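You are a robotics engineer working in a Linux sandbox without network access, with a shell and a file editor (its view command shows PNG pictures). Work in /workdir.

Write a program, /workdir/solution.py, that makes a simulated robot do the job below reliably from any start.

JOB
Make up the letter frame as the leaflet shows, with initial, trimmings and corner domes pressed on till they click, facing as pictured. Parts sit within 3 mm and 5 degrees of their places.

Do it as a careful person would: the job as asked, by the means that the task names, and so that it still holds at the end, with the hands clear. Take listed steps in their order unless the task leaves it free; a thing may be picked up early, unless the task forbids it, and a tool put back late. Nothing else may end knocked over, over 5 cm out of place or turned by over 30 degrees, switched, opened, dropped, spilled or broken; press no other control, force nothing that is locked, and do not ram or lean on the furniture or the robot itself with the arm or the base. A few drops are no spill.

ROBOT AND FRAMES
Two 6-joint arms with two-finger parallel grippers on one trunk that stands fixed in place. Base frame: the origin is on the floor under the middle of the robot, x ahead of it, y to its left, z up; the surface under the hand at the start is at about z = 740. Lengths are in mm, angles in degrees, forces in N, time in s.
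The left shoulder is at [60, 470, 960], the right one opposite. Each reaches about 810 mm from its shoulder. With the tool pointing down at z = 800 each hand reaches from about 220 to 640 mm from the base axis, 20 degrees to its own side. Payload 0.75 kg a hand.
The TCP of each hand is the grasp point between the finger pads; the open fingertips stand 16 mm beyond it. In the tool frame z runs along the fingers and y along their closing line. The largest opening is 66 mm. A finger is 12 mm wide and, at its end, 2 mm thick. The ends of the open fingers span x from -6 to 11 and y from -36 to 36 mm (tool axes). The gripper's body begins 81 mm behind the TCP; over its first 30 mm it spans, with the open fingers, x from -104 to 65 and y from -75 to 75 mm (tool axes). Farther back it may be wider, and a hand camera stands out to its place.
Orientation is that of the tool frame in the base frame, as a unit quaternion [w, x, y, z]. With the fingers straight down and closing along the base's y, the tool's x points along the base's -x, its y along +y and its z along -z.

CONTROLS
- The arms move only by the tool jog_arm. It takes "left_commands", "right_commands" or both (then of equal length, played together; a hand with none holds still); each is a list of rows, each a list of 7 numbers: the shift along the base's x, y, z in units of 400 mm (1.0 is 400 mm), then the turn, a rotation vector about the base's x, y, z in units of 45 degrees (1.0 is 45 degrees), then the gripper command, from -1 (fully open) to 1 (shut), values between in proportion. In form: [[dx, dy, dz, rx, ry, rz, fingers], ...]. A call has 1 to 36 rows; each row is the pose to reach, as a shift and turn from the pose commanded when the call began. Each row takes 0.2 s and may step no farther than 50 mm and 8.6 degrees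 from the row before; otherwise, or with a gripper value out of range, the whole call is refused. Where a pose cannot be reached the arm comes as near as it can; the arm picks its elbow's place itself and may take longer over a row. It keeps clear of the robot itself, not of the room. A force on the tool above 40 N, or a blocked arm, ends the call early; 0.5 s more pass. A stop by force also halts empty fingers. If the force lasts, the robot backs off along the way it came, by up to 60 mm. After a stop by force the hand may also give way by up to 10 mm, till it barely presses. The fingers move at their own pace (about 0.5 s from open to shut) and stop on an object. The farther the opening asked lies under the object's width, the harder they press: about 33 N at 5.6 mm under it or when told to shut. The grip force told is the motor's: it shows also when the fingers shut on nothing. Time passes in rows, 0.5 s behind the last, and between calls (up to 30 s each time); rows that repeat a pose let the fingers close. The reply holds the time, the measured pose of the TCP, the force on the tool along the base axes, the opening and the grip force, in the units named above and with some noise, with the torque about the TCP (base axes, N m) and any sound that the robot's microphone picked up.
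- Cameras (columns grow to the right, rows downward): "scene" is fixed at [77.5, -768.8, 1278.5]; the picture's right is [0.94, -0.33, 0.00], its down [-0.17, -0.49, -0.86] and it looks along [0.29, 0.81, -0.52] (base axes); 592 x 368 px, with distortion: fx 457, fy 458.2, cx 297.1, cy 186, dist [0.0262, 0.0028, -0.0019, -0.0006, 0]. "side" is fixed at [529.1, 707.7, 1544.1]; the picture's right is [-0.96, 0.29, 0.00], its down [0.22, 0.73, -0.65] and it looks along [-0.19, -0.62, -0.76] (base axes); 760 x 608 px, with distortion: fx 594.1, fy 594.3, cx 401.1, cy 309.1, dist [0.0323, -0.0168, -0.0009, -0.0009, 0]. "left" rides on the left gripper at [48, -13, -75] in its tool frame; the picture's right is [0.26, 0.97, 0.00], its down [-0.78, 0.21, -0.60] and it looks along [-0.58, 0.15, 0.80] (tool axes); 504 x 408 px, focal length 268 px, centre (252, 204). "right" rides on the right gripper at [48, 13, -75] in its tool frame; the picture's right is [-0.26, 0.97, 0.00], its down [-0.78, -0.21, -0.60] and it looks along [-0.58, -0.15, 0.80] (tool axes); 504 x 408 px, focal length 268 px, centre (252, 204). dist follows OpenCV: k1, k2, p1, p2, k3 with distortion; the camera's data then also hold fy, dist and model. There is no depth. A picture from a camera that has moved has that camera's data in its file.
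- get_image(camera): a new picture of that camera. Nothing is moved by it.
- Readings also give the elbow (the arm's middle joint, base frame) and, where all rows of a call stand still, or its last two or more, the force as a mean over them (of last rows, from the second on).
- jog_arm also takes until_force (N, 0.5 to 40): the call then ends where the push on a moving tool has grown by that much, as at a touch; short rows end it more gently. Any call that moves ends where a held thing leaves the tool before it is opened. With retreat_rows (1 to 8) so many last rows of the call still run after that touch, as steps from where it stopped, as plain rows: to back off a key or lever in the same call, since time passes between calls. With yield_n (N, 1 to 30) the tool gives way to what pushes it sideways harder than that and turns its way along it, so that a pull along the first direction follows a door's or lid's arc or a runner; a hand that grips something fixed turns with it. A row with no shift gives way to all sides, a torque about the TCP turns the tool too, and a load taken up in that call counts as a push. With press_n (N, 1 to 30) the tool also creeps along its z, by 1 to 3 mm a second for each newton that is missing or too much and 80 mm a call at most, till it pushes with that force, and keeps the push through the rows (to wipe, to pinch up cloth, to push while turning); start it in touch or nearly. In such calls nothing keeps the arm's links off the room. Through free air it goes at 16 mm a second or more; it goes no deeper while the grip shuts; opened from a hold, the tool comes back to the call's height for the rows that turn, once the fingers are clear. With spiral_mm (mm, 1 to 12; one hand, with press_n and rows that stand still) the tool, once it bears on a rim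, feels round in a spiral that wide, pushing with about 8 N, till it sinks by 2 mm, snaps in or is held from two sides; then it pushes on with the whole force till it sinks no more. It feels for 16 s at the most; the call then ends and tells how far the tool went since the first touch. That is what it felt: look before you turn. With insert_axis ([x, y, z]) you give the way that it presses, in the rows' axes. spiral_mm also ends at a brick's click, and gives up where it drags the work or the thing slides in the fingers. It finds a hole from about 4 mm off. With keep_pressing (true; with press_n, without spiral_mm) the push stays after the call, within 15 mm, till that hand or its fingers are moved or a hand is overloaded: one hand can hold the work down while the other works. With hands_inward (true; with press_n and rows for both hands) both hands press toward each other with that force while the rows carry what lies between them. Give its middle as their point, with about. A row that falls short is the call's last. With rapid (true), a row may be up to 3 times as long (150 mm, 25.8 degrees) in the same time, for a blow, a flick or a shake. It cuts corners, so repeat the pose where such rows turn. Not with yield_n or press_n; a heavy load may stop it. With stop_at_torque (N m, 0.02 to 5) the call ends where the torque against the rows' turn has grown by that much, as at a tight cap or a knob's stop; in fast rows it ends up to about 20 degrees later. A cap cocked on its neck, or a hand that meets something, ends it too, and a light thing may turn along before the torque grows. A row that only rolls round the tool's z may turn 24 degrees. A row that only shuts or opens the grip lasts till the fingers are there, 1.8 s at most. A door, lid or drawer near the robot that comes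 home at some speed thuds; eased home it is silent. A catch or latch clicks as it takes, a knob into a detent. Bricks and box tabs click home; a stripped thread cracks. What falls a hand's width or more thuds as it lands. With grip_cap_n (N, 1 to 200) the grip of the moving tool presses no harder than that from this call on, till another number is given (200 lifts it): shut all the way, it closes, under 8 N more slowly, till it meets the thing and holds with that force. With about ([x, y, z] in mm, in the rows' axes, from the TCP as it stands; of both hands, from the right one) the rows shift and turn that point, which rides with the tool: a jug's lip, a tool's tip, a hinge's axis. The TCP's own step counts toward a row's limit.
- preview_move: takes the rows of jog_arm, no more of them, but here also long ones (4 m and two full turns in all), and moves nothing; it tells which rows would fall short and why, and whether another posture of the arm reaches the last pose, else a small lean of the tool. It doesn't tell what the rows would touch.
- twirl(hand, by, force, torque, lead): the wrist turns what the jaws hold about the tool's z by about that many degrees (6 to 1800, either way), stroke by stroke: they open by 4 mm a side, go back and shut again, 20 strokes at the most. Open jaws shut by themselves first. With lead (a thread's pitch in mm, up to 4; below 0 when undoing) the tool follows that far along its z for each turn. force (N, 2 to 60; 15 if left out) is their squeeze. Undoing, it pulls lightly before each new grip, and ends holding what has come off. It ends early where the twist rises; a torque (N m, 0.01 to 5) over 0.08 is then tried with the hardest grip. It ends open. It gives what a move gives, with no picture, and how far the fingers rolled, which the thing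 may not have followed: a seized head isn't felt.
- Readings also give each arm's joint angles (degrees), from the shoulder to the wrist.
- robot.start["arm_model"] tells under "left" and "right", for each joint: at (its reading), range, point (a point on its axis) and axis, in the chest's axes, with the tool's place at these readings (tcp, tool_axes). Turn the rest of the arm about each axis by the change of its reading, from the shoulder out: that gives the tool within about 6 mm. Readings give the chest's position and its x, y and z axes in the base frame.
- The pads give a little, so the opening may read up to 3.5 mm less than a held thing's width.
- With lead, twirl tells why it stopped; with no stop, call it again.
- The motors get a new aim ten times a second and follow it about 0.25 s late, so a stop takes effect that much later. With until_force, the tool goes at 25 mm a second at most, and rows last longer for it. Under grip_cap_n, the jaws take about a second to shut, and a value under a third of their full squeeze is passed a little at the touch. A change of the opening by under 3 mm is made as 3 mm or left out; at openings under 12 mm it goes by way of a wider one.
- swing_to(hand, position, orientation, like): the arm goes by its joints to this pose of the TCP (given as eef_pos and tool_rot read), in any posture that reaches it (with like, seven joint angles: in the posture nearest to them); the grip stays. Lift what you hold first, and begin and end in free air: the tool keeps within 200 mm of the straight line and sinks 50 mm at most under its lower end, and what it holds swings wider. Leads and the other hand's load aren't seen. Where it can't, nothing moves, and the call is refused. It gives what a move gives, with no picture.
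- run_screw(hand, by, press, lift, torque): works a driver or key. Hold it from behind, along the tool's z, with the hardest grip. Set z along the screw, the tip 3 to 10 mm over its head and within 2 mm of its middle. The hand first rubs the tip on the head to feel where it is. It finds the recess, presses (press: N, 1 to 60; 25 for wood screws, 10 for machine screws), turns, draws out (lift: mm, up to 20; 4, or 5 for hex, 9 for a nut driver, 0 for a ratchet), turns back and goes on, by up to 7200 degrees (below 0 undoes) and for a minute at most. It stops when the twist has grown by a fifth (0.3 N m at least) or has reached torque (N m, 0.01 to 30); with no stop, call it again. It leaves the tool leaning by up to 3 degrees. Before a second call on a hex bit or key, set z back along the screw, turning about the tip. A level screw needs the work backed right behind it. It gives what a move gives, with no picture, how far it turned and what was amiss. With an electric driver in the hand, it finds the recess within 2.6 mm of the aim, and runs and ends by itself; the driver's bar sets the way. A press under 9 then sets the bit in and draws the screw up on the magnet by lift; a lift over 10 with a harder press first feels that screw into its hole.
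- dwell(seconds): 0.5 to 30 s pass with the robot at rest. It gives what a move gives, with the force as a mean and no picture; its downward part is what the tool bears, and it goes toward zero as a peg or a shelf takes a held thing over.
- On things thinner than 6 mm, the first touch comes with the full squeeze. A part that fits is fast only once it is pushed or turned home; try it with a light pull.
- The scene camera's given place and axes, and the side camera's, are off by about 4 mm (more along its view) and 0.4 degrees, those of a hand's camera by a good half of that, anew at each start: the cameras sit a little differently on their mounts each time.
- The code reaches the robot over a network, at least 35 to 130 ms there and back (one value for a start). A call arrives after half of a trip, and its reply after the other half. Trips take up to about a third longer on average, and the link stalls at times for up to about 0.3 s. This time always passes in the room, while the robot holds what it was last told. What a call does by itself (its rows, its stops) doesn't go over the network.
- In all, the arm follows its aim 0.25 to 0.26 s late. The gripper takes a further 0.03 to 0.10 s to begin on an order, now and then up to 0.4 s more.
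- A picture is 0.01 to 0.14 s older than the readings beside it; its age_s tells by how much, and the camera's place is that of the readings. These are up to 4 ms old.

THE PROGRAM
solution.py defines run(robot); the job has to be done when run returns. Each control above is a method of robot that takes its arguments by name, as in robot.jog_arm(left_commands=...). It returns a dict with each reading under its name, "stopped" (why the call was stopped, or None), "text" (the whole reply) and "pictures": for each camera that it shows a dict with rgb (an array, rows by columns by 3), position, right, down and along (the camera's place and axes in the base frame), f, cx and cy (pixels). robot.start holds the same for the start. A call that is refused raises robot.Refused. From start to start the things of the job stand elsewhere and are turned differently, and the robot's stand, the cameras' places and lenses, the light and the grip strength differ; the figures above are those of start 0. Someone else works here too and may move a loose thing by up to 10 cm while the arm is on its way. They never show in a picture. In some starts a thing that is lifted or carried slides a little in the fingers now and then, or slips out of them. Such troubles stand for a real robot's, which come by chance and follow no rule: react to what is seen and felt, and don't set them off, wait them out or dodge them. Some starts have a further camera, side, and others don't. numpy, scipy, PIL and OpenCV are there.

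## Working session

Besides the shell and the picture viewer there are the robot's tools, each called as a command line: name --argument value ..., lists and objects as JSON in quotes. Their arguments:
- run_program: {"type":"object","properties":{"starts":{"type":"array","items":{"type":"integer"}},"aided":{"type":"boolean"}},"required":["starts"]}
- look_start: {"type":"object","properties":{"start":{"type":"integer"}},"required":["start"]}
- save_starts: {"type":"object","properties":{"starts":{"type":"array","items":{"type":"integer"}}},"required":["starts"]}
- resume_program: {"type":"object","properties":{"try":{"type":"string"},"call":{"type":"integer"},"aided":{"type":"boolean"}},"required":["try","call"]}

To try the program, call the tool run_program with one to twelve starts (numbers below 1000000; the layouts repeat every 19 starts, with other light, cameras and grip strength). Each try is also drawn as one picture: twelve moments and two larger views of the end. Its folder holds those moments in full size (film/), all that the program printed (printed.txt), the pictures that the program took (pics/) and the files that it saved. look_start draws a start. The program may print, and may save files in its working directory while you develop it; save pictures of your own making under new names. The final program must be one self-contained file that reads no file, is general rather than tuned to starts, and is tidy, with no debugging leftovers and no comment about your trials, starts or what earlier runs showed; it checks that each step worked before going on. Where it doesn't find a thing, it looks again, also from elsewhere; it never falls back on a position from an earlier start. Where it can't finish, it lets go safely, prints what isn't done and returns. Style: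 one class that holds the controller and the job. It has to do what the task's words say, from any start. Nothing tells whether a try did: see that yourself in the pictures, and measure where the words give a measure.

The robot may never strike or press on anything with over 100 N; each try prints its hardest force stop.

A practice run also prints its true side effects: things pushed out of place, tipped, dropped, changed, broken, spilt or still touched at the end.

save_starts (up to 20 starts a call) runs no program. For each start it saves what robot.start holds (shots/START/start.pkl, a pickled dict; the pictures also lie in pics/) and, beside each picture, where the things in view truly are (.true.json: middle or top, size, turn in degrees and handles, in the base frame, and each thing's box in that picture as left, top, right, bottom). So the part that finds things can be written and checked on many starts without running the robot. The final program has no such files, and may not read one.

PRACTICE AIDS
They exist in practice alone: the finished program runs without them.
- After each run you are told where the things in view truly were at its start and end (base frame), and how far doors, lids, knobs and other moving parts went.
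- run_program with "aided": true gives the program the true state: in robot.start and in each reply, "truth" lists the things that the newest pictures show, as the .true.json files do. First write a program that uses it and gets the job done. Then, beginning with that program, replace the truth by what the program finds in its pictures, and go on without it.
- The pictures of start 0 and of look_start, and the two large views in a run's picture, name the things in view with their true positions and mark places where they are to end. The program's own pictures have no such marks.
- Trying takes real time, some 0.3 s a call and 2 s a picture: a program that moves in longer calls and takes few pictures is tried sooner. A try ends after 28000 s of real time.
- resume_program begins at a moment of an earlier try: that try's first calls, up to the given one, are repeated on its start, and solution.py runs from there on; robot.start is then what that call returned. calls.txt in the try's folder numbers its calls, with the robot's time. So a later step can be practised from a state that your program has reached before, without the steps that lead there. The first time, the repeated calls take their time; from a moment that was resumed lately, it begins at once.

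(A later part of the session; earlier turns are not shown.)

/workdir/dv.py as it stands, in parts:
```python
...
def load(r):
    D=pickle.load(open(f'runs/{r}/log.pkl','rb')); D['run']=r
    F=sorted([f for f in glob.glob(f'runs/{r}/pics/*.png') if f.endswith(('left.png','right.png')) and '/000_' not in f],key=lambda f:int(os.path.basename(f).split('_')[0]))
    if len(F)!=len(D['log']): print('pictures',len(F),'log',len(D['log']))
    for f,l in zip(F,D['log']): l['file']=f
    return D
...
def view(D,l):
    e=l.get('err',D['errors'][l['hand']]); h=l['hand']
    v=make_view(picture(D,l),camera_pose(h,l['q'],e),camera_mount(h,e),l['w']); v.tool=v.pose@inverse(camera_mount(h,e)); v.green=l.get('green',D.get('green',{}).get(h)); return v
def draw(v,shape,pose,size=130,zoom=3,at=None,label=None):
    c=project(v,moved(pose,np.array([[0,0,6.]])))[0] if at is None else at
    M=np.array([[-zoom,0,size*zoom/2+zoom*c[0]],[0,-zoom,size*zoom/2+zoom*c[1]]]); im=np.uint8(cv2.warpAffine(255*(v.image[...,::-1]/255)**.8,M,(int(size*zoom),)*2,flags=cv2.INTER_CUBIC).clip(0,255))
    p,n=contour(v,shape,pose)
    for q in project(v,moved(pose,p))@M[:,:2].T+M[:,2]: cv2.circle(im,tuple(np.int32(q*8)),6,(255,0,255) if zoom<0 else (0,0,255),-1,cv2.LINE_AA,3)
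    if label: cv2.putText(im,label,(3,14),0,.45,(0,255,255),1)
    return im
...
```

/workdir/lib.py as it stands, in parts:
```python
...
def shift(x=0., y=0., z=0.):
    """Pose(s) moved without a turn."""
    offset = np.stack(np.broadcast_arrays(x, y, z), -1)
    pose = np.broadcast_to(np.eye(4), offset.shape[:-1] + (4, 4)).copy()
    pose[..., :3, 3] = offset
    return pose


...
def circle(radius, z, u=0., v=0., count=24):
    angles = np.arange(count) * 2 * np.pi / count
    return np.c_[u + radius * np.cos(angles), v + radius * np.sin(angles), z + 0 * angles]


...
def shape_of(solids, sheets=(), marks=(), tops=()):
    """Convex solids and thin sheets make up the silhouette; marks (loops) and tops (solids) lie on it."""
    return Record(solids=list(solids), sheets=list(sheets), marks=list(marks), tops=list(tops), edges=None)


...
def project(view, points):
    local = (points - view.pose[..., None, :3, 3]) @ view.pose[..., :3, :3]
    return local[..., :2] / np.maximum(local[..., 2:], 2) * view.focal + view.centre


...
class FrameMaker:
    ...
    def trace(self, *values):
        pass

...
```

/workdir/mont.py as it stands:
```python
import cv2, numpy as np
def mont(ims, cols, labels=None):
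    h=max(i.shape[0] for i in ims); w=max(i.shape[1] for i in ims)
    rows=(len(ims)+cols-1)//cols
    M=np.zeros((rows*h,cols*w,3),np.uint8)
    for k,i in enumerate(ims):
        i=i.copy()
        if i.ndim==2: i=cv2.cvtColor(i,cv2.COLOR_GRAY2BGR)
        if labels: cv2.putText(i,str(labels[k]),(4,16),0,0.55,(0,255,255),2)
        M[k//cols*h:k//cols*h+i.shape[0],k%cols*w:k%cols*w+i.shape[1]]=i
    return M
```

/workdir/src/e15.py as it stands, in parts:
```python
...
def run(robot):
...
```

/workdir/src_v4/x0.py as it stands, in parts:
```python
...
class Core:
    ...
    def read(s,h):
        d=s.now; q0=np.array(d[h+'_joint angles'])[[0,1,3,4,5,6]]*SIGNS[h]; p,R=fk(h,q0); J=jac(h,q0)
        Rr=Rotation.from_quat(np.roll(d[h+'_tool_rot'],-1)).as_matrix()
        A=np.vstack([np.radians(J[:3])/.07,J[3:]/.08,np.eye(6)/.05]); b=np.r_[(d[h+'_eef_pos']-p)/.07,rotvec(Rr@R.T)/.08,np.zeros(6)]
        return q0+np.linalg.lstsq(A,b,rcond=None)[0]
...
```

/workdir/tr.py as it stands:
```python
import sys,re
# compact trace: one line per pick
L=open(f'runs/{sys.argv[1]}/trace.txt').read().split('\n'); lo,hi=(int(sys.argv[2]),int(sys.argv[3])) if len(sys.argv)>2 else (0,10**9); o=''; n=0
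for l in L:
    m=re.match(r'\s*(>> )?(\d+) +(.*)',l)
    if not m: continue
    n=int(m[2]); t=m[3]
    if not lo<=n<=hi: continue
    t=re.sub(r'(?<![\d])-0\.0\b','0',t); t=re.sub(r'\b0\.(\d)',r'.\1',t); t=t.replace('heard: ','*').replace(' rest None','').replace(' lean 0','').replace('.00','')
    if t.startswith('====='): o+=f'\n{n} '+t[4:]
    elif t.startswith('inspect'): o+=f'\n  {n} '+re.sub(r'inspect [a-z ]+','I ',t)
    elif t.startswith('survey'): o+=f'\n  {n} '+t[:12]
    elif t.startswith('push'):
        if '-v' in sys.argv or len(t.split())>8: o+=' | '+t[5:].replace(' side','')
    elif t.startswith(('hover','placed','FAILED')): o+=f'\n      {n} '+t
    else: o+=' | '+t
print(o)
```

View /workdir/runs/025_start68/film.png

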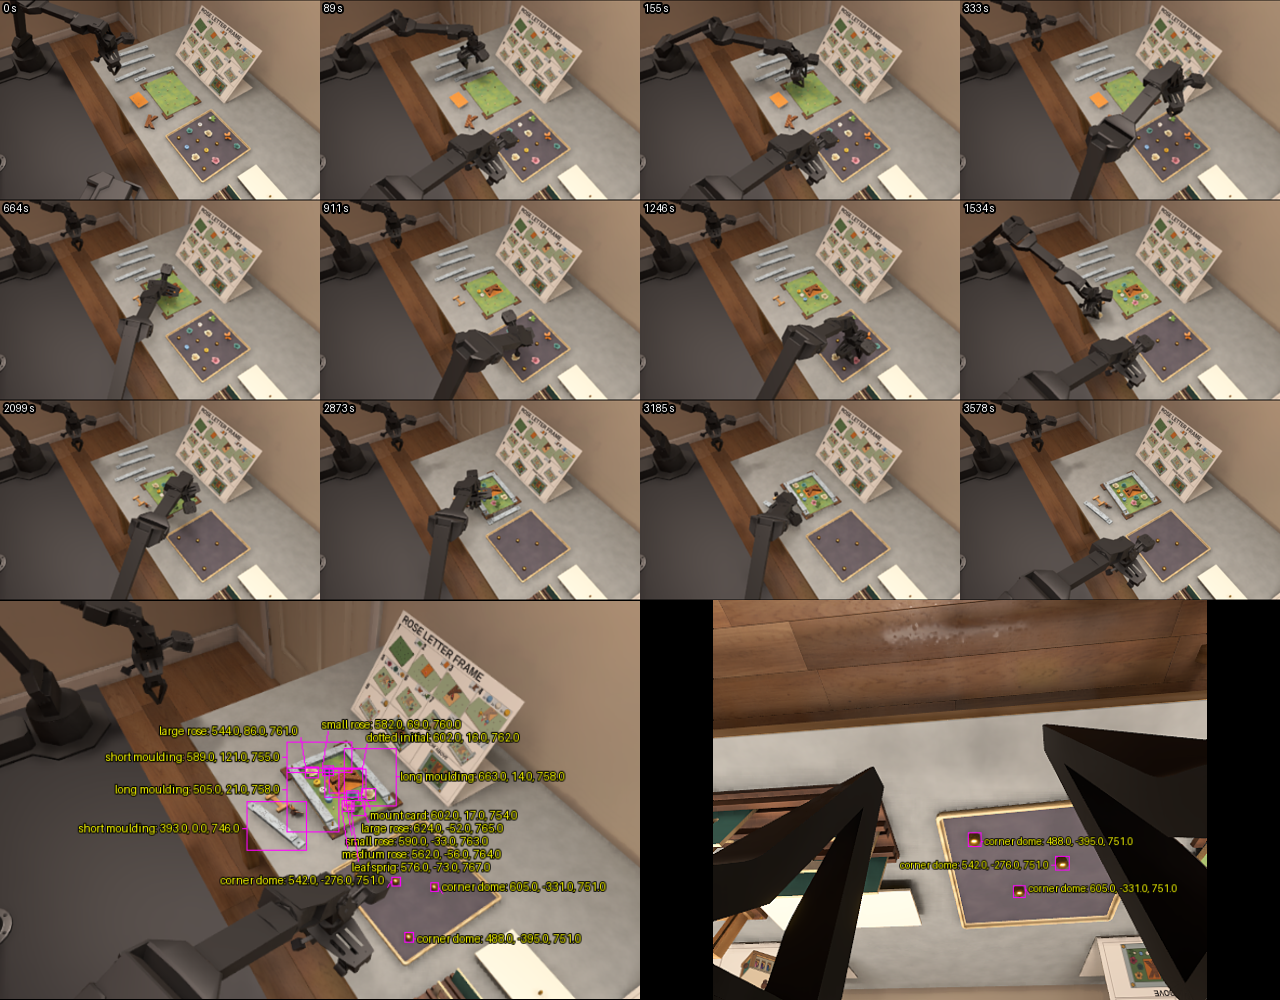

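```bash
cd /workdir && for f in runs/02[0-5]*/trace.txt; do awk -v f=$(dirname $f | cut -d/ -f2) '/=====/{p=$3" "$4} / plan /{t=$0} /shut /{s=$0} />>.*left the tool/{print f,p,"|",substr(t,1,40),"|",s,"|",$2,$6}' $f; done | cut -c1-170; echo; for f in runs/02[3-5]*/trace.txt; do awk -v f=$(dirname $f | cut -d/ -f2) '/=====/{p=$3" "$4} /shut /{s=1} / hover /{ if(s){ z=$5; gsub(/\]/,"",z); if (z>1.2||z<-1.2||$6>3||$6<-3||$3<0.3) print f,p,$0}; s=0}' $f; done | cut -c1-130
```

```text
023_start49 initial [0.0 | 261 plan left 18.50 tilt 45.00 rest (lea | 284 shut 26.80 0.34 [0.4 0.4] -5.12 | 392 1
023_start56 initial [0.0 | 245 plan left 2.85 tilt 35.00 rest (lean | 275 shut 24.10 0.66 [-1.1 -1.1] -5.35 | 276 4
025_start43 short moulding | 1493 plan left 4.89 tilt 20.00 rest ([34 | 1526 shut 20.80 0.48 [1.0 0.3] -0.07 | 1528 5
025_start50 leaf sprig | 1940 plan right 0.98 tilt 35.00 rest ([2 | 1954 shut 26.90 0.67 [-0.0 -0.3] 0.00 | 1965 2
025_start58 long moulding | 1272 plan left 3.27 tilt 25.00 rest (lea | 1293 shut 20.70 0.63 [0.4 0.2] 0.09 | 1295 4
025_start68 butterfly [-62.0 | 1049 plan left 6.43 tilt 45.00 rest (lea | 1022 shut 25.20 0.52 [1.3 -0.5] 1.42 | 1066 4
025_start68 leaf sprig | 1125 plan right 17.32 tilt 40.00 rest (l | 1157 shut 33.30 0.71 [-1.0 -0.8] -0.00 | 1160 3
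025_start68 short moulding | 1601 plan right 1.95 tilt 20.00 rest (le | 1634 shut 20.80 0.62 [0.4 0.5] 0.56 | 1666 21

023_start39 white bead 537 hover 0.76 [0.4 -0.0] -2.89 -3.63 16.90
023_start39 white bead 574 hover 0.60 [0.6 -0.4] -2.52 -8.79 16.90
023_start39 white bead 679 hover 0.75 [-0.6 -0.1] 1.28 4.07 16.90
023_start39 white bead 724 hover 0.88 [-0.1 -0.0] 0.78 -0.08 16.90
023_start39 small rose 986 hover 0.68 [0.0 -0.0] -0.20 0.07 21.40
023_start39 small rose 1027 hover 0.72 [0.1 -0.0] -0.21 0.12 21.00
023_start39 large rose 1071 hover 0.59 [-0.0 -0.2] 0.35 0.03 26.80
023_start39 butterfly [-62.0 1158 hover 0.55 [0.2 -0.4] -0.39 0.19 25.20
023_start39 butterfly [-62.0 1194 hover 0.72 [0.1 -0.1] -0.12 0.06 25.10
023_start39 leaf sprig 1301 hover 0.91 [0.4 -0.1] -3.47 -1.02 13.90
023_start39 short moulding 1447 hover 0.60 [0.0 -0.0] 0.01 0.08 20.80
023_start39 short moulding 1517 hover 0.64 [0.1 -0.9] -0.63 -0.07 20.80
023_start39 corner dome 1572 hover 0.66 [-0.1 -0.2] 1.08 -0.00 14.80
023_start39 corner dome 1723 hover 0.88 [0.0 -0.1] -0.03 -0.00 14.70
023_start39 corner dome 1773 hover 0.72 [0.1 -0.2] 0.46 0.00 14.80
023_start49 card [0.0 207 hover 0.75 [-0.0 -0.1] 0.11 -0.03 57.40
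023_start49 initial [0.0 288 hover 0.69 [0.0 -0.0] -0.21 0.16 26.80
023_start49 white bead 502 hover 0.74 [0.0 -0.1] -0.49 0.84 16.90
023_start49 blue bead 558 hover 0.69 [0.1 -0.0] -1.14 -0.92 16.70
023_start49 large rose 713 hover 0.63 [-0.0 -0.1] 0.26 0.09 26.80
023_start49 medium rose 902 hover 0.67 [0.0 -0.1] -0.15 -0.04 23.80
023_start49 medium rose 950 hover 0.62 [-0.2 -0.1] 0.52 0.69 23.30
023_start49 small rose 1090 hover 0.56 [0.0 -0.0] -0.37 0.01 21.10
023_start49 large rose 1190 hover 0.51 [-0.0 -0.0] 0.02 0.08 26.80
023_start49 large rose 1228 hover 0.61 [0.1 -0.0] -0.01 -0.24 26.80
023_start49 butterfly [-62.0 1325 hover 0.68 [0.0 -0.0] 0.28 0.02 37.40
023_start51 sprig 0 187 hover 0.00 [0.0 0.0] 0.00 0.00 13.80
023_start51 sprig 0 228 hover 0.77 [-0.3 -0.1] 2.22 1.18 13.80
023_start56 yellow bead 486 hover 0.51 [0.5 -0.6] -2.46 0.60 16.90
023_start56 large rose 759 hover 0.64 [0.1 -0.1] -0.17 0.07 27.00
023_start56 small rose 896 hover 0.76 [0.0 -0.0] 0.02 -0.30 21.20
023_start56 medium rose 1001 hover 0.64 [-0.0 -0.1] -0.05 0.08 23.40
023_start56 small rose 1298 hover 0.68 [0.0 -0.0] -0.18 0.17 21.20
023_start56 small rose 1346 hover 0.60 [0.1 -0.0] -0.43 -0.68 21.20
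023_start56 butterfly [-62.0 1539 hover 0.63 [0.1 -0.1] 0.10 0.01 38.50
023_start56 long moulding 1877 hover 0.77 [-0.0 -0.1] 0.06 0.19 20.90
023_start56 long moulding 1942 hover 0.63 [0.1 -0.2] -0.23 0.03 20.90
023_start56 short moulding 1996 hover 0.75 [-0.0 -0.1] -0.19 -0.00 20.90
023_start56 short moulding 2044 hover 0.63 [-0.1 -0.2] -0.34 -0.04 20.90
025_start41 medium rose 881 hover 0.71 [0.1 -0.1] -0.28 -0.03 23.80
025_start41 large rose 1013 hover 0.49 [0.1 -0.1] -0.28 -0.04 26.80
025_start41 leaf sprig 1326 hover 0.61 [0.0 -0.2] 0.36 0.00 13.90
025_start41 long moulding 1380 hover 0.68 [-0.0 -0.1] -0.44 -0.02 20.80
025_start41 short moulding 1544 hover 0.65 [0.1 -0.0] 0.01 0.03 20.80
025_start41 corner dome 1612 hover 0.52 [-0.2 -0.0] 0.10 -0.00 14.80
025_start41 corner dome 1732 hover 0.49 [0.0 -0.0] -0.14 0.00 14.80
025_start42 initial [0.0 231 hover 0.84 [-0.0 -0.0] -0.09 -0.01 25.60
025_start42 yellow bead 309 hover 0.51 [0.3 0.2] -3.19 0.00 17.00
025_start42 white bead 352 hover 0.48 [0.4 -0.3] -0.75 -0.00 17.00
025_start42 large rose 474 hover 0.56 [-0.1 -0.1] 0.28 0.16 27.20
025_start42 small rose 783 hover 0.62 [-0.1 -0.0] -0.36 -0.41 21.10
025_start42 large rose 976 hover 0.62 [0.1 -0.1] -0.05 0.04 26.60
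025_start42 large rose 1035 hover 0.55 [0.1 -0.1] -0.24 -0.29 27.20
025_start42 butterfly [-62.0 1137 hover 0.64 [0.0 -0.1] 0.22 0.15 25.30
025_start42 leaf sprig 1183 hover 0.60 [0.1 -0.1] 0.07 -0.00 13.80
025_start42 long moulding 1278 hover 0.70 [0.0 -0.2] 0.12 0.21 20.80
025_start42 long moulding 1341 hover 0.62 [0.0 -0.2] -0.14 0.04 20.80
025_start42 short moulding 1493 hover 0.48 [-0.4 -0.1] -0.37 0.10 20.80
025_start42 corner dome 1657 hover 0.49 [0.3 -0.2] -0.28 -0.00 15.00
025_start42 corner dome 1713 hover 0.74 [0.1 -0.1] -0.53 -0.00 15.00
025_start43 initial [0.0 253 hover 0.81 [-0.0 -0.0] 0.15 0.13 26.20
025_start43 initial [0.0 406 hover 0.77 [0.2 -0.1] -1.57 0.37 25.80
025_start43 yellow bead 635 hover 0.64 [-0.2 -0.1] 3.02 0.00 16.80
025_start43 blue bead 753 hover 0.61 [-0.8 1.1] 4.45 -0.00 16.80
025_start43 large rose 816 hover 0.48 [-0.0 -0.1] 0.12 0.04 27.20
025_start43 medium rose 913 hover 0.66 [0.0 -0.0] -0.14 -0.03 23.40
025_start43 small rose 972 hover 0.64 [0.2 -0.0] -0.42 0.66 21.20
025_start43 large rose 1128 hover 0.46 [0.0 -0.2] -0.15 -0.44 27.20
025_start43 leaf sprig 1236 hover 0.79 [1.1 -0.5] -8.22 0.00 14.00
025_start43 long moulding 1328 hover 0.57 [-0.1 -0.2] 0.14 -0.11 20.80
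025_start43 short moulding 1575 hover 0.54 [-0.1 -0.0] -0.01 0.11 20.80
025_start43 short moulding 1611 hover 0.42 [0.2 -0.9] -1.56 -0.89 20.80
025_start43 corner dome 1884 hover 0.66 [3.1 -7.2] -19.84 0.00 14.80
025_start44 initial [0.0 428 hover 0.89 [0.0 -0.0] -0.04 0.09 24.60
025_start44 medium rose 754 hover 0.68 [0.0 -0.0] -0.29 -0.03 23.40
025_start44 large rose 971 hover 0.49 [0.0 -0.2] 0.26 0.76 26.60
025_start44 leaf sprig 1238 hover 0.93 [0.7 0.1] -5.89 0.00 14.10
025_start44 leaf sprig 1286 hover 0.76 [0.1 -0.0] -0.63 -0.00 13.80
025_start44 short moulding 1462 hover 0.68 [-0.0 -0.1] -0.10 0.04 20.80
025_start44 short moulding 1523 hover 0.63 [0.1 -0.1] -0.14 0.01 20.80
025_start44 corner dome 1705 hover 0.72 [0.2 -0.4] -0.94 -0.00 14.70
025_start44 corner dome 1833 hover 0.75 [0.2 -0.0] -1.31 -0.00 14.70
025_start44 corner dome 1907 hover 0.67 [-0.2 -0.1] 0.34 0.00 14.70
025_start45 small rose 652 hover 0.64 [-0.2 -0.0] 0.57 -0.43 21.50
025_start45 leaf sprig 967 hover 0.74 [0.2 -0.0] -0.51 -0.00 14.10
025_start45 leaf sprig 1005 hover 0.00 [0.0 0.0] 0.00 -0.00 13.90
025_start45 short moulding 1215 hover 0.69 [0.1 -0.0] -0.02 0.04 20.70
025_start45 corner dome 1369 hover 0.59 [-0.1 -0.1] -0.34 -0.00 14.80
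025_start45 corner dome 1511 hover 0.63 [0.2 -0.2] -0.63 0.00 14.80
025_start45 corner dome 1653 hover 0.59 [0.2 -0.4] -0.74 -0.00 14.60
025_start45 corner dome 1713 hover 0.58 [-0.0 -0.1] 0.42 0.00 14.80
025_start46 initial [0.0 234 hover 0.80 [-0.0 -0.0] -0.05 -0.03 35.80
025_start46 large rose 474 hover 0.49 [0.0 -0.1] -0.02 0.18 26.70
025_start46 small rose 527 hover 0.55 [-0.5 -0.2] 1.52 -1.34 21.10
025_start46 medium rose 582 hover 0.71 [0.1 -0.2] -0.00 -0.08 23.20
025_start46 small rose 623 hover 0.60 [0.1 -0.1] -0.15 -0.51 21.10
025_start46 large rose 666 hover 0.42 [0.2 -0.2] -0.14 -0.15 26.70
025_start46 butterfly [-62.0 714 hover 0.41 [0.0 -0.4] 0.33 0.23 25.20
025_start46 long moulding 955 hover 0.55 [0.0 -0.0] -0.14 0.04 20.90
025_start46 corner dome 1274 hover 0.48 [-0.1 -0.0] 0.32 -0.00 14.80
025_start46 corner dome 1354 hover 0.49 [0.2 -0.1] -0.13 0.00 14.80
025_start46 corner dome 1417 hover 0.56 [0.2 -0.2] -1.08 -0.00 14.80
025_start50 card [0.0 214 hover 0.79 [-0.1 -0.0] 0.00 -0.10 57.70
025_start50 initial [0.0 447 hover 0.80 [-0.0 -0.0] 0.38 -0.03 24.90
025_start50 white bead 879 hover 0.72 [0.0 -0.1] -0.02 -0.00 16.80
025_start50 large rose 1213 hover 0.65 [0.1 -0.0] -0.18 -0.04 26.90
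025_start50 leaf sprig 2022 hover 0.44 [1.0 0.3] -7.69 0.00 14.00
025_start53 white bead 451 hover 0.80 [0.2 -0.0] -1.86 0.00 16.80
025_start53 small rose 608 hover 0.60 [-0.2 -0.2] 1.02 -0.66 21.20
025_start53 small rose 698 hover 0.61 [0.0 -0.2] -0.03 0.10 21.50
025_start53 large rose 791 hover 0.63 [0.1 -0.2] 0.01 -0.01 27.00
025_start53 large rose 831 hover 0.58 [0.1 -0.0] -0.22 0.24 27.00
025_start53 butterfly [-62.0 888 hover 0.51 [0.1 -0.2] -0.14 -0.25 25.20
025_start53 butterfly [-62.0 925 hover 0.68 [-0.1 -0.0] 0.21 -0.33 25.50
025_start53 long moulding 1083 hover 0.46 [0.0 -0.0] -0.01 0.06 20.90
025_start53 short moulding 1342 hover 0.53 [-0.1 -0.1] -0.19 0.03 20.90
025_start53 short moulding 1594 hover 0.61 [-0.0 -0.0] 0.03 0.18 20.90
025_start53 corner dome 1704 hover 0.79 [0.1 -0.4] 0.27 -0.00 14.80
025_start53 corner dome 1742 hover 0.59 [0.4 0.2] -4.08 -0.00 14.50
025_start53 corner dome 1896 hover 0.62 [0.2 -0.0] -1.30 0.00 14.50
025_start53 corner dome 1961 hover 0.59 [0.1 -0.1] 0.01 0.00 14.80
025_start53 corner dome 2018 hover 0.65 [0.2 -0.4] -0.23 -0.00 14.50
025_start58 yellow bead 292 hover 0.50 [-0.1 -0.0] -0.40 -0.00 16.80
025_start58 small rose 857 hover 0.64 [-0.1 -0.2] 0.54 0.32 21.00
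025_start58 small rose 955 hover 0.69 [0.2 -0.2] -0.44 -0.11 21.30
025_start58 small rose 990 hover 0.68 [-0.0 -0.0] 0.13 -0.02 21.00
025_start58 large rose 1031 hover 0.62 [0.0 -0.1] 0.32 -0.21 26.90
025_start58 butterfly [-62.0 1117 hover 0.56 [0.1 -0.2] -0.17 0.14 25.20
025_start58 butterfly [-62.0 1154 hover 0.68 [-0.0 -0.0] 0.08 -0.20 25.20
025_start58 leaf sprig 1209 hover 0.78 [0.1 -0.1] -0.38 -0.00 14.00
025_start58 short moulding 1493 hover 0.64 [0.1 -0.1] -0.03 0.04 20.70
025_start58 corner dome 1666 hover 0.63 [-0.3 -0.0] 0.73 0.00 14.60
025_start58 corner dome 1728 hover 0.54 [0.3 -0.2] -0.88 0.00 14.80
025_start68 card [0.0 227 hover 0.72 [-0.0 -0.1] 0.18 0.01 57.50
025_start68 initial [0.0 297 hover 0.87 [0.0 -0.0] 0.06 0.02 35.90
025_start68 yellow bead 387 hover 0.48 [0.3 -0.1] -1.04 0.00 16.90
025_start68 large rose 552 hover 0.65 [0.0 -0.0] -0.11 0.06 26.80
025_start68 medium rose 710 hover 0.74 [0.0 -0.0] 0.07 0.32 23.40
025_start68 medium rose 756 hover 0.67 [0.1 -0.1] -0.07 0.10 23.40
025_start68 small rose 866 hover 0.66 [0.1 -0.1] 0.22 0.27 21.30
025_start68 large rose 918 hover 0.54 [0.2 -0.2] -0.34 0.24 26.80
025_start68 large rose 967 hover 0.63 [0.1 -0.0] 0.01 0.23 26.80
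025_start68 long moulding 1414 hover 0.61 [-0.0 -0.1] 0.09 0.21 21.30
025_start70 short moulding 860 hover 0.50 [0.1 -0.3] -0.19 0.01 20.70
025_start70 corner dome 1024 hover 0.48 [-0.0 -0.1] 0.30 -0.00 15.00
025_start70 corner dome 1170 hover 0.65 [0.1 0.4] -3.14 0.00 15.00
025_start75 initial [0.0 258 hover 0.83 [0.0 -0.0] -0.34 0.12 26.30
025_start75 white bead 467 hover 0.71 [0.1 -0.1] 0.00 0.00 16.90
025_start75 blue bead 571 hover 0.71 [-0.0 -0.0] -0.08 0.00 16.90
025_start75 large rose 706 hover 0.67 [0.1 -0.1] 0.19 -0.13 26.80
025_start75 medium rose 854 hover 0.74 [0.1 -0.1] -0.06 -0.07 23.30
025_start75 medium rose 891 hover 0.65 [0.1 -0.1] -0.18 0.19 23.30
025_start75 small rose 942 hover 0.70 [0.1 -0.2] -0.00 0.10 20.70
025_start75 large rose 1095 hover 0.57 [0.1 -0.0] -0.27 0.17 27.30
025_start75 butterfly [-62.0 1197 hover 0.63 [0.1 -0.1] 0.30 0.09 38.10
025_start75 long moulding 1336 hover 0.75 [-0.1 -0.1] 0.10 0.03 21.10
025_start75 long moulding 1393 hover 0.63 [0.1 -0.2] -0.13 0.06 20.90
025_start75 short moulding 1439 hover 0.72 [0.0 -0.1] -0.10 0.04 20.90
025_start75 short moulding 1494 hover 0.64 [-0.0 -0.1] -0.24 -0.04 20.90
025_start75 corner dome 1676 hover 0.79 [0.2 -0.4] 0.08 -0.00 14.70
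025_start75 corner dome 1720 hover 0.74 [-0.3 -0.2] 2.13 0.00 14.80
025_start75 corner dome 1773 hover 0.59 [0.1 0.2] -3.16 0.00 14.80
025_start75 corner dome 1983 hover 0.66 [0.0 -0.0] -1.31 -0.00 14.80
```

```bash
cd /workdir && cat > tq.py <<'E'
import sys,re
# very compact trace
import subprocess
t=subprocess.run(['python3','tr.py']+sys.argv[1:],capture_output=True,text=True).stdout
t=re.sub(r' \| [-\d./ ]+/[-\d]+ \[[^\]]*\]','',t); t=re.sub(r'\n  \d+ I [^\n|]*(?=\n)','',t); t=re.sub(r' rest \(lean  False\)','',t); t=re.sub(r' \| at \[[^\]]*\]','',t)
t=re.sub(r'stopped in row[^|\n]*','',t); t=re.sub(r'(\d{3})\.\d+',r'\1',t); t=re.sub(r'(\d\.\d)\d',r'\1',t); t=re.sub(r'\n      \d+ ',' ; ',t)
print(t)
E
python3 tq.py 025_start50 | cut -c1-400
```

```text
 | left 12 rms .32 [.6 -.3 .4 -.5 -.7 3.1 .0 -.3 .2 -.8 -1.0 0] [-1.6 -1.5 .0 .0 .2 0] | right 12 rms .23 [-.3 -.7 .6 .8 -.8 1.5 0 -.9 .8 -.4 .8 .0] [-.3 1.9 2.6 -.1 -.1 .1] | board [440 -29.4 748] -89.9
  139 survey True 
139 = card [.0 18.0] cpu 27
  142 I .74 .85 [268 70.5 740] 16.1 [.6 -1.5] | askew .80 [269 70.2 750] .69 .07
  150 I .83 .86 [269 69.9 750] 16.2 [.5 -.3] | truth () | plan right .31 tilt 10 | above right .84 [.3 .0] .16 | rise .68 | shut 57.4 .76 [.1 0] -.18 | STOP injected drop
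  184 I .91 .69 [388 32.0 748] -44.4 [1.8 -.7] | askew .78 [387 31.5 753] 8.8 -1.5 | truth (([385 31.0 756] -45 9)) | plan left .37 tilt 15 rest ([239 .5 740] -89.9) | above left .69 [.0 .1] | shut 57.7 .84 [-.7 .1] .41 ; hover .79 [-.1 0]  -.10 57.7 | down 13.7
  235 I .37 .88 [240 -4.3 740] -90.0 [.7 -4.8] | askew .88 [240 -4.4 739] .29 -.80
  242 I .69 .91 [241 -4.5 740] -89.8 [.4 -.1] | truth () | plan right .36 tilt 5 | above right .82 [-.2 .3] -.02 | rise .85 | shut 57.4 .60 [-.3 -.3] -.30 ; hover .46 [0 .1] -.21 .01 57.4 | set 0 0 .59 0 | bedded .68 [.1 -.1 -.6 .1 -.1 -.5] .56
309 = initial [.0 18.0] cpu 37
  312 I .69 .65 [295 -79.2 740] 25.4 [-.3 -1.2] | plan right .48 tilt 15 | above right .66 [.4 1.9] -.45 | rise .72 | shut 25.2 .83 [.6 -.5] .69 | STOP injected drop
  359 I .64 .57 [396 -24.5 748] -35.0 [-13.0 -.7] | askew .66 [397 -25.7 754] 6.2 2.5 | truth (([396 -26.0 761] -34 4)) | plan right .30 tilt 5 rest ([239 .5 740] -89.9) | above right .63 [-.1 -.2] | shut 25.2 .74 [1.3 -.4] .65 ; hover .84 [.2 .1] -.08 .51 24.9 | down 3.7
  406 I .65 .67 [241 3.3 740] -89.2 [1.0 2.8] | askew .71 [240 3.4 741] .20 .86
  414 I .60 .78 [239 3.2 740] -89.0 [-1.4 -.1] | truth () | plan right .63 tilt 10 | above right .65 [.2 -.7] .20 | rise 2.3 | shut 24.9 .82 [.2 .5] -.92 ; hover .80 [0 0] .38 -.03 24.9 | set 0 0 6.3 0 ; hover .75 [-.2 0] 1.1 .17 24.6 | set 1.7 0 5.9 0 ; hover .76 [-.3 0] 1.7 .32 24.6 | set -1.7 0 7.4 0 ; hover .77 [-.3 -.1] 1.9 .38 24.6 | *snap | set .50 1.7 1.4 1 | unsure .52 [.3 .1 0] -.19 ; pl
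528 = yellow bead [-30.0 -47.0] cpu 46
  534 I .42 .94 [355 -349 744] -52.6 [-.7 -1.6] | plan right .11 tilt 5 | above right .94 [.4 0]  | rise .54 | shut 16.8 .66 [-.6 .0] - | STOP injected drop
  570 I .31 .22 [263 89.4 740] 106 [-2.3 19.7] | askew .28 [259 99.6 741] 102 -8.8
  577 I .36 .12 [266 86.0 740] 105 [2.8 -3.4] | truth ()
  603 survey True 
  606 I .28 -.16 [416 -297 744] 51.3 [.4 -3.9] | askew .45 [410 -295 755] 82.7 3.1
  614 I .20 -.17 [508 -266 744] .72 [92.5 31.0] | truth ()
  642 survey True 
  645 I .28 -.26 [416 -297 744] 49.5 [-1.8 -1.8] | askew .42 [411 -294 755] 83.2 2.5
  652 I .18 -.12 [508 -268 744] -5.5 [92.4 29.3] | truth ()
  680 survey True 
  683 I .28 -.33 [416 -297 744] 48.8 [-1.7 -1.8] | askew .44 [415 -295 760] 163 3.3
  690 I .21 -.05 [508 -272 744] -.72 [91.9 25.3] | truth ()
  717 survey True  ; FAILED the yellow bead would not go on
717 = white bead [.0 -47.0] cpu 77
  724 I .30 -1 [388 98.7 740] -91.5 [1.3 -2.1] | askew .26 [388 91.5 754] 134 .48
  732 I .14 -.75 [409 98.2 740] 144 [20.8 -.5] | truth ()
  758 survey True 
  768 I .19 -.37 [346 -97.6 740] -3.3 [7.9 -106] | askew .26 [338 -103 741] 91.5 -7.4
  774 I .13 -1.5 [328 14.5 740] -149 [-17.6 112] | truth ()
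  800 survey True 
  803 I .24 .92 [420 -236 744] -153 [.1 -.2] | plan right  tilt  | above right .90 [.4 .2] 2 | rise .16 | shut 16.8 .80 [.7 -.1]  | STOP injected drop
  839 I .50 .91 [405 -53.2 748] -102 [.1 -.1] | askew .64 [407 -53.0 751] 11.2 1.2
  847 I .79 .60 [408 -52.0 748] -100 [2.8 1.2] | truth () | plan right  tilt  | above right .88 [-.9 .5] 2 | rise .20 | shut 16.8 .68 [.2 .5] - ; hover .72 [.0 -.1] -.02 - 16.8 | set 0 0 5.8 1 ; hover .72 [.8 .4] -5.1 - 16.8 | set 1.7 0 -.75 1 ; placed .91 [-.2 .2 .0] -2 | *snap | pressed right  .95 [.5 0] (0 0) -1.5 2 ; placed .94 [-.5 .3 1.5] -1
943 = blue bead [30.0 -47.0] cpu 98
  946 I .50 .94 [298 -289 744] -61.6 [.0 -1.1] | plan right .05 tilt 5 | above right .90 [-.2 .4] -1 | rise .76 | shut 16.8 .80 [-.8 .0] - | STOP injected drop
  987 I .53 .15 [426 -172 740] 173 [-.4 6.2] | askew .46 [415 -176 751] 111 -.42
  994 I .69 .42 [426 -174 740] -169 [.0 -2.2] | truth ()
  1021 survey True 
  1024 I .55 .18 [426 -172 740] 175 [6.5 3.4] | askew .34 [422 -177 746] 41 .43
  1033 I .38 -.67 [426 -177 740] -175 [.0 -4.5] | truth ()
  1060 survey True 
  1063 I .55 .24 [426 -171 740] 177 [6.3 4.4] | askew .37 [415 -176 742] 80.9 -5.7
  1072 I .38 -.04 [427 -179 740] -172 [1.3 -7.9] | truth ()
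  1099 survey False
  1102 I .52 -.23 [425 -170 740] -169 [-1.3 1.3] | askew .30 [415 -173 745] 73.5 -3.0
  1110 I .56 -1.1 [428 -178 740] -153 [3.4 -8.3] | truth ()
  1136 survey False ; FAILED the blue bead would not go on
1136 = large rose [67.0 43.0] cpu 132
  1139 I .40 .86 [295 -346 744] -22.4 [-.3 -.8] | plan right .13 tilt 10 | above right .78 [-.1 .2] -.24 | rise .77 | shut 26.6 .58 [-.2 -.6] 1.5 | STOP injected drop
  1175 I .47 .82 [465 -166 740] -70.2 [-2.0 -7.1] | askew .70 [465 -165 740] .50 .30
  1182 I .48 .77 [465 -165 740] -70.3 [.5 .3] | truth (([463 -167 751] -70 0)) | plan right .03 tilt 5 | above right .77 [.2 .1] -.05 | rise -.14 | shut 26.9 .65 [-.2 -.2] -.25 ; hover .65 [.1 0] -.18 -.04 26.9 | *snap | set 0 0 -1 3 ; placed .78 [.1 -.2 0] .01
1232 = small rose [50.0 8.0] cpu 137
  1235 I .67 .87 [360 -233 744] -62.1 [.2 .5] | plan right  tilt  | above right .84 [.3 -.2] -.36 | rise .46 | shut 21.3 .62 [.2 -.5] -.01 | STOP injected drop
  1273 I .29 .57 [474 -67.3 748] -154 [.3 .1] | askew .69 [474 -69.0 766] 171 -.35 | truth (([481 -97.0 759] -90 0) ([472 -68.0 758] 17 173)) | plan right 210 tilt 95 rest ([240 -29.5 740] 90.0) ; FAILED no grip brings the small rose to its place
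1281 = medium rose [74.0 -19.0] cpu 141
  1284 I .43 .85 [352 -407 744] -82.2 [.9 -1.2] | plan right .06 tilt 5 | above right .85 [.2 -.1] .08 | rise .32 | shut 23.2 .78 [1.2 -.3] -.40 | STOP injected drop
  1313 I .10 .07 [428 -103 748] 104 [3.8 -1.2] | askew .11 [425 -105 757] 25.6 6.5
  1322 I .11 .41 [468 -114 748] 134 [40.8 -11.2] | truth (([481 -97.0 759] -90 0) ([472 -68.0 758] 17 173) ([469 -122 759] -30 163))
  1350 survey False
  1353 I .22 .46 [471 -118 748] -80.0 [2.5 -3.8] | askew .41 [471 -115 744] 17.4 -5.6
  1361 I .28 .41 [469 -115 748] 150 [-2.0 3.5] | truth (([481 -97.0 759] -90 0) ([472 -68.0 758] 17 173) ([469 -122 759] -30 163))
  1387 survey False
  1390 I .23 .44 [471 -118 748] -80.1 [-.6 .6] | askew .39 [471 -115 744] 17.2 -5.7
  1398 I .28 .38 [471 -120 748] -76.4 [.2 -1.6] | truth (([481 -97.0 759] -90 0) ([472 -68.0 758] 17 173) ([469 -122 759] -30 163))
  1424 survey False
  1427 I .23 .45 [471 -118 748] -80.1 [-.8 .9] | askew .39 [471 -117 744] 2.7 -3.9
  1435 I .28 .41 [471 -121 748] -87.4 [.1 -3.0] | truth (([481 -97.0 759] -90 0) ([472 -68.0 758] 17 173) ([469 -122 759] -30 163))
  1462 survey False ; FAILED the medium rose would not go on
1462 = small rose [-52.0 -4.0] cpu 184
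  1465 I .30 .56 [473 -67.3 748] -154 [-.1 -1.3] | askew .69 [474 -69.1 766] 171 -.35 | truth (([481 -97.0 759] -90 0) ([472 -68.0 758] 17 173) ([469 -122 759] -30 163)) | plan right 210 tilt 95 rest ([240 -29.5 740] .04) ; FAILED no grip brings the small rose to its place
1472 = large rose [-67.0 -43.0] cpu 187
  1475 I .35 .87 [417 -293 744] -92.1 [-2.2 -1.9] | plan right .43 tilt 15 | above right .77 [.4 .3] -.39 | rise .54 | shut 27.2 .59 [.1 -.1] .29 | STOP injected drop
  1512 I .02 .22 [463 -82.3 748] 15.8 [5.3 -1.4] | askew .28 [453 -87.5 763] 70.3 3.9
  1520 I .05 .33 [462 -79.6 748] -57.0 [-.4 2.8] | truth (([453 -174 751] 67 180) ([481 -97.0 759] -90 0) ([472 -68.0 758] 17 173) ([468 -121 758] -36 180))
  1546 survey False
  1549 I .28 .33 [501 -441 740] -26.2 [-3.0 -1.2] | askew .26 [498 -438 764] 170 3.1
  1558 I .23 .25 [502 -446 740] 102 [1.5 -5.1] | truth (([453 -174 751] 67 180) ([481 -97.0 759] -90 0) ([472 -68.0 758] 17 173) ([468 -121 758] -36 180))
  1585 survey False
  1588 I .30 .29 [509 -213 744] 62.0 [-6.2 -3.4] | askew .27 [505 -220 745] 29.8 -2.0
  1596 I .29 .33 [508 -222 744] -167 [-1.5 -9.3] | truth (([453 -174 751] 67 180) ([481 -97.0 759] -90 0) ([472 -68.0 758] 17 173) ([468 -121 758] -36 180))
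  1623 survey False
  1627 I .31 .31 [510 -213 744] 63.5 [-7.9 -3.1] | askew .25 [511 -203 767] 126 1.0
  1635 I .34 .36 [506 -218 744] -166 [-3.3 -5.7] | truth (([453 -174 751] 67 180) ([481 -97.0 759] -90 0) ([472 -68.0 758] 17 173) ([468 -121 758] -36 180))
  1662 survey False ; FAILED the large rose would not go on
1662 = butterfly [-62.0 40.0] cpu 220
  1665 I .29 .68 [475 -354 744] -127 [5.4 7.7] | plan right 2.4 tilt 35 | above right .59 [.6 .4] .03 | rise .75 | shut 25.5 .66 [1.0 -.4] 2.7 | STOP injected drop
  1697 I .04 .14 [524 -57.1 748] 123 [.8 -2.3] | askew .19 [529 -53.6 764] 128 -5.7
  1705 I .01 .17 [522 -56.4 748] 56.6 [-1.9 .7] | truth ()
  1732 survey False
  1736 I .02 .13 [524 -57.9 748] 122 [1.3 -1.5] | askew .18 [518 -59.9 747] 45.5 -5.9
  1744 I .02 .16 [522 -61.5 748] 56.8 [-1.6 -3.6] | truth ()
  1771 survey False
  1775 I .03 .14 [524 -57.7 748] 122 [1.8 3.7] | askew .19 [527 -53.7 766] 129 -4.2
  1783 I .02 .18 [522 -61.3 748] 56.9 [-1.7 -3.6] | truth ()
  1809 survey False
  1813 I .03 .14 [524 -64.8 748] 122 [1.5 -3.5] | askew .17 [517 -68.1 747] 46.7 -5.3
  1821 I .01 .16 [522 -69.4 748] 121 [-1.6 -4.7] | truth ()
  1849 survey False ; FAILED the butterfly would not go on
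1849 = leaf sprig [59.0 -50.0] cpu 267
  1852 I .56 .77 [480 -238 744] -42.1 [-17.7 5.5] | plan right .17 tilt 10 | above right .77 [.2 .0] -.11 | rise .51 | shut 14 .23 [-1.8 1.1] 
  1895 I .58 .78 [481 -237 744] -42.0 [1.2 1.0] | askew .76 [481 -237 744] .55 -.04
  1904 I .55 .79 [481 -237 744] -42.0 [-.3 -.3] | truth () | plan right 2.2 tilt 25 | above right .77 [.5 .4] -.05 | rise .64 | shut 14 .73 [-.1 .1] - | STOP injected drop
  1933 I .64 .50 [418 -104 748] -83.4 [-.7 .2] | askew .65 [421 -103 751] 11.3 1.7 | truth (([419 -114 759] -83 12)) | plan right .98 tilt 35 rest ([239 .5 740] -59.9) | above right .64 [0 .7] | shut 26.9 .67 [0 -.3]  ; hover .72 [-.1 .1] .72  26.6 | | STOP the right arm was stopped: 
  1972 I .39 .42 [243 -5.3 740] -63.0 [3.0 -5.2] | askew .79 [242 -3.9 745] 36.4 .94 | truth () | plan right .05 tilt 45 rest ([242 -3.9 740] 120) | above right .66 [.1 .3] | shut 14 .73 [.4 .2]  ; hover .44 [1.0 .3] -7.6  14 | down 2.3
  2033 I .49 .79 [244 -4.7 740] 120 [1.6 -.7] | askew .78 [244 -4.6 741] .40 1.2
  2040 I .52 .77 [244 -4.6 740] 120 [.3 .1] | truth () | plan right 2.2 tilt 25 | above right .69 [-.4 1.4] -.01 | rise 1.4 | shut 14 .48 [.8 .5] - ; hover .78 [.0 .3] -1.2  14 | *snap | set 0 0 .77 4 ; placed .65 [.6 -.2 .0] -3.1 | straighten left 1.6 3.1 | twisted 14 ; placed .71 [.6 .7 .0] -3.1
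```

```bash
cd /workdir && cat > t63.py <<'E'
from dv import *
from PIL import Image
C=[('025_start50',1021,1034,(422,-175,748)),('025_start50',1265,1274,(472,-68,758)),('025_start50',1350,1362,(469,-122,759)),('025_start68',1160,1176,(559,-74,764)),('025_start42',528,539,(579,0,762)),('025_start68',1110,1122,(445,2,748)),('025_start43',1660,1677,(392,-32,746))]
rows=[]
for r,lo,hi,p in C:
    D=load(r); L=[l for l in D['log'] if lo<l['n']<=hi and l['tag'] in('inspect',)][:3]; ims=[]
    for l in L:
        v=view(D,l); c=project(v,np.array([p],float))[0]; ims.append(draw(v,shape_of([circle(.1,0)]),shift(*p),80,2.6,c,f"{r[-2:]} {l['n']}") if 0 else cv2.warpAffine(np.uint8(v.image[...,::-1]),np.array([[2.2,0,110-2.2*c[0]],[0,2.2,110-2.2*c[1]]]),(220,220),flags=cv2.INTER_CUBIC))
    while len(ims)<3: ims.append(np.zeros((220,220,3),np.uint8))
    rows.append(np.hstack(ims))
D=load('025_start50'); L=[l for l in D['log'] if l['name']=='end'][-1]; e=cv2.imread(L['file'])
rows.append(cv2.resize(e[60:228],(660,220)))
cv2.imwrite('v.png',np.hstack([np.vstack(rows[:4]),np.vstack(rows[4:])]))
E
python3 t63.py
```

```text
(no output)
```

View /workdir/v.png

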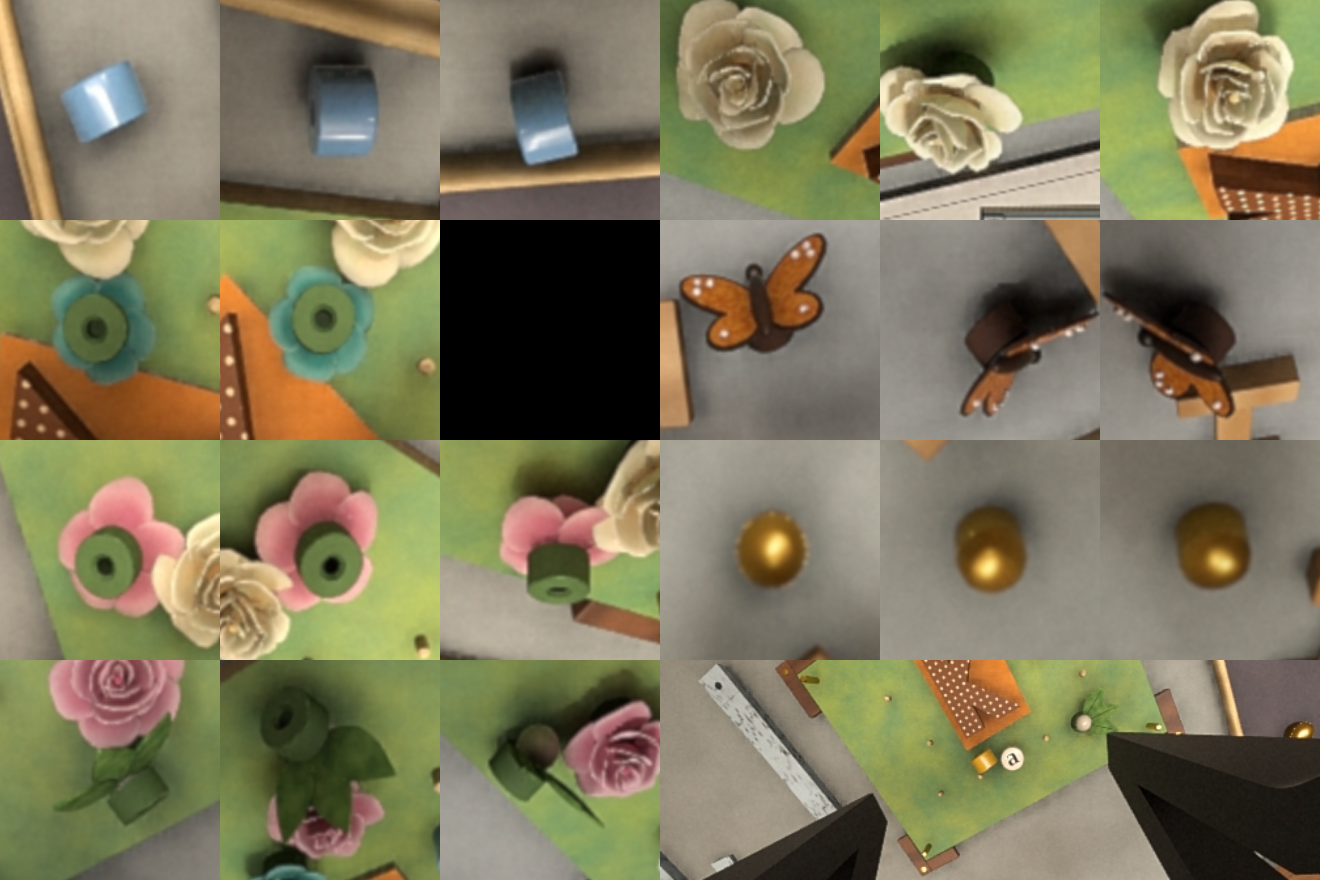

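```bash
cd /workdir && cat > st.py <<'E'
import sys,re,glob,collections
import numpy as np
def picks(pat):
  for f in sorted(glob.glob(f'runs/{pat}/trace.txt')):
    T=open(f).read()
    if 'injected' in T: continue
    cur=None; name=None; lastpush=''
    for l in T.split('\n'):
        w=l.replace('[',' ').replace(']',' ').replace('(',' ').replace(')',' ').split()
        if len(w)<2: continue
        if w[1]=='=====' : name=' '.join(x for x in w[2:4] if x.isalpha()); place=[x for x in w[2:6] if not x.isalpha()]
        if w[1] in('=====','plan'):
            if cur: yield cur
            cur=None
        if w[1]=='plan': cur=dict(run=f.split('start')[1].split('/')[0],n=int(w[0]),name=name,place=place,hand=w[2],cost=float(w[3]),tilt=float(w[5]),rest='lean' not in w,lean=float(w[8]) if 'lean' in w else 0,early='True' in w,ev=[])
        elif cur:
            if w[1]=='push': lastpush=' '.join(x for x in w if '/' in x)
            elif w[0]=='>>': cur['ev'].append(('snap',) if 'snap' in l else ('msg',l))
            else:
                v=[float(x) for x in w[2:] if re.fullmatch(r'-?[\d.]+',x)]; cur['ev'].append((w[1],v,lastpush))
    if cur: yield cur
def ev(p,k): return [e[1] for e in p['ev'] if e[0]==k]
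if __name__=='__main__':
    P=list(picks(sys.argv[1])); K=collections.defaultdict(list)
    for p in P: K[p['name'].split()[-1] if 'rose' not in p['name'] else p['name']].append(p)
    for k,L in K.items():
        o=[]
        for p in L:
            s=ev(p,'set'); c=''
            if not ev(p,'hover'): c='X'+('a' if not ev(p,'rise') else 'r' if not ev(p,'shut') else 's')
            elif p['rest']: continue
            else: c=(f'{len(s)}' if len(s)!=1 else '')+'p'*len(ev(p,'pressed'))+'t'*len(ev(p,'twisted'))+'u'*len(ev(p,'unsure'))+'D'*len(ev(p,'down'))
            if c: o.append(f"{p['run']}@{p['tilt']:.0f}:{c}")
        print(k,len(L),'picks,',sum(p['rest'] for p in L),'to rest:',' '.join(o))
E
python3 st.py '025_*'
```

```text
card 23 picks, 2 to rest: 41@0:Xr 41@0:Xr 41@15:Xr 41@15:Xr 41@10:Xr 44@5:Xr 44@5:Xr 44@10:Xr 44@25:Xr 44@10:Xr 44@15:Xr 44@10:Xr
initial 12 picks, 0 to rest: 41@0:5 42@25:p 43@25:7D 43@30:pu 44@5:pu 45@10:pu 46@25:p 53@35:2p 58@0:pu 68@45:Xa 75@35:2pu
bead 36 picks, 3 to rest: 41@20:2 41@15:2 42@35:2 42@30:2 43@15:3 44@20:2 45@35:7D 46@25:2 58@35:7D 58@30:7D 58@30:3 75@20:2 75@40:pu
large rose 29 picks, 6 to rest: 41@20:Xs 42@40:3uuu 43@20:0D 44@35:2 46@25:Xa 68@45:2 75@50:2
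small rose 32 picks, 10 to rest: 44@0:Xr 44@0:Xr 68@35:tuu
medium rose 12 picks, 2 to rest: 
butterfly 25 picks, 10 to rest: 41@0:Xr 41@5:Xr 41@0:Xr 43@35:uuu 44@0:Xr 44@5:Xr 46@20:u 53@35:2u 68@45:Xr 68@55:Xa 75@30:2
sprig 20 picks, 9 to rest: 44@10:Xs 44@30:p 45@15:0D 68@40:Xs
moulding 64 picks, 11 to rest: 43@20:Xs 44@5:2 53@45:Xa 53@55:Xa 53@25:Xa 53@20:D 53@20:2D 53@20:4D 53@40:5 58@25:Xs 58@25:6 58@25:2 68@40:Xa 68@45:Xa 68@25:4D 68@10:D 68@10:3D 75@35:Xa 75@25:Xr
dome 46 picks, 10 to rest: 41@40:2 42@5:p 43@95:Xa 43@20:p 43@0:p 44@20:5 45@45:6 45@30:3 53@30:D 53@0:p 58@30:p 58@0:p 75@55:pppu
```

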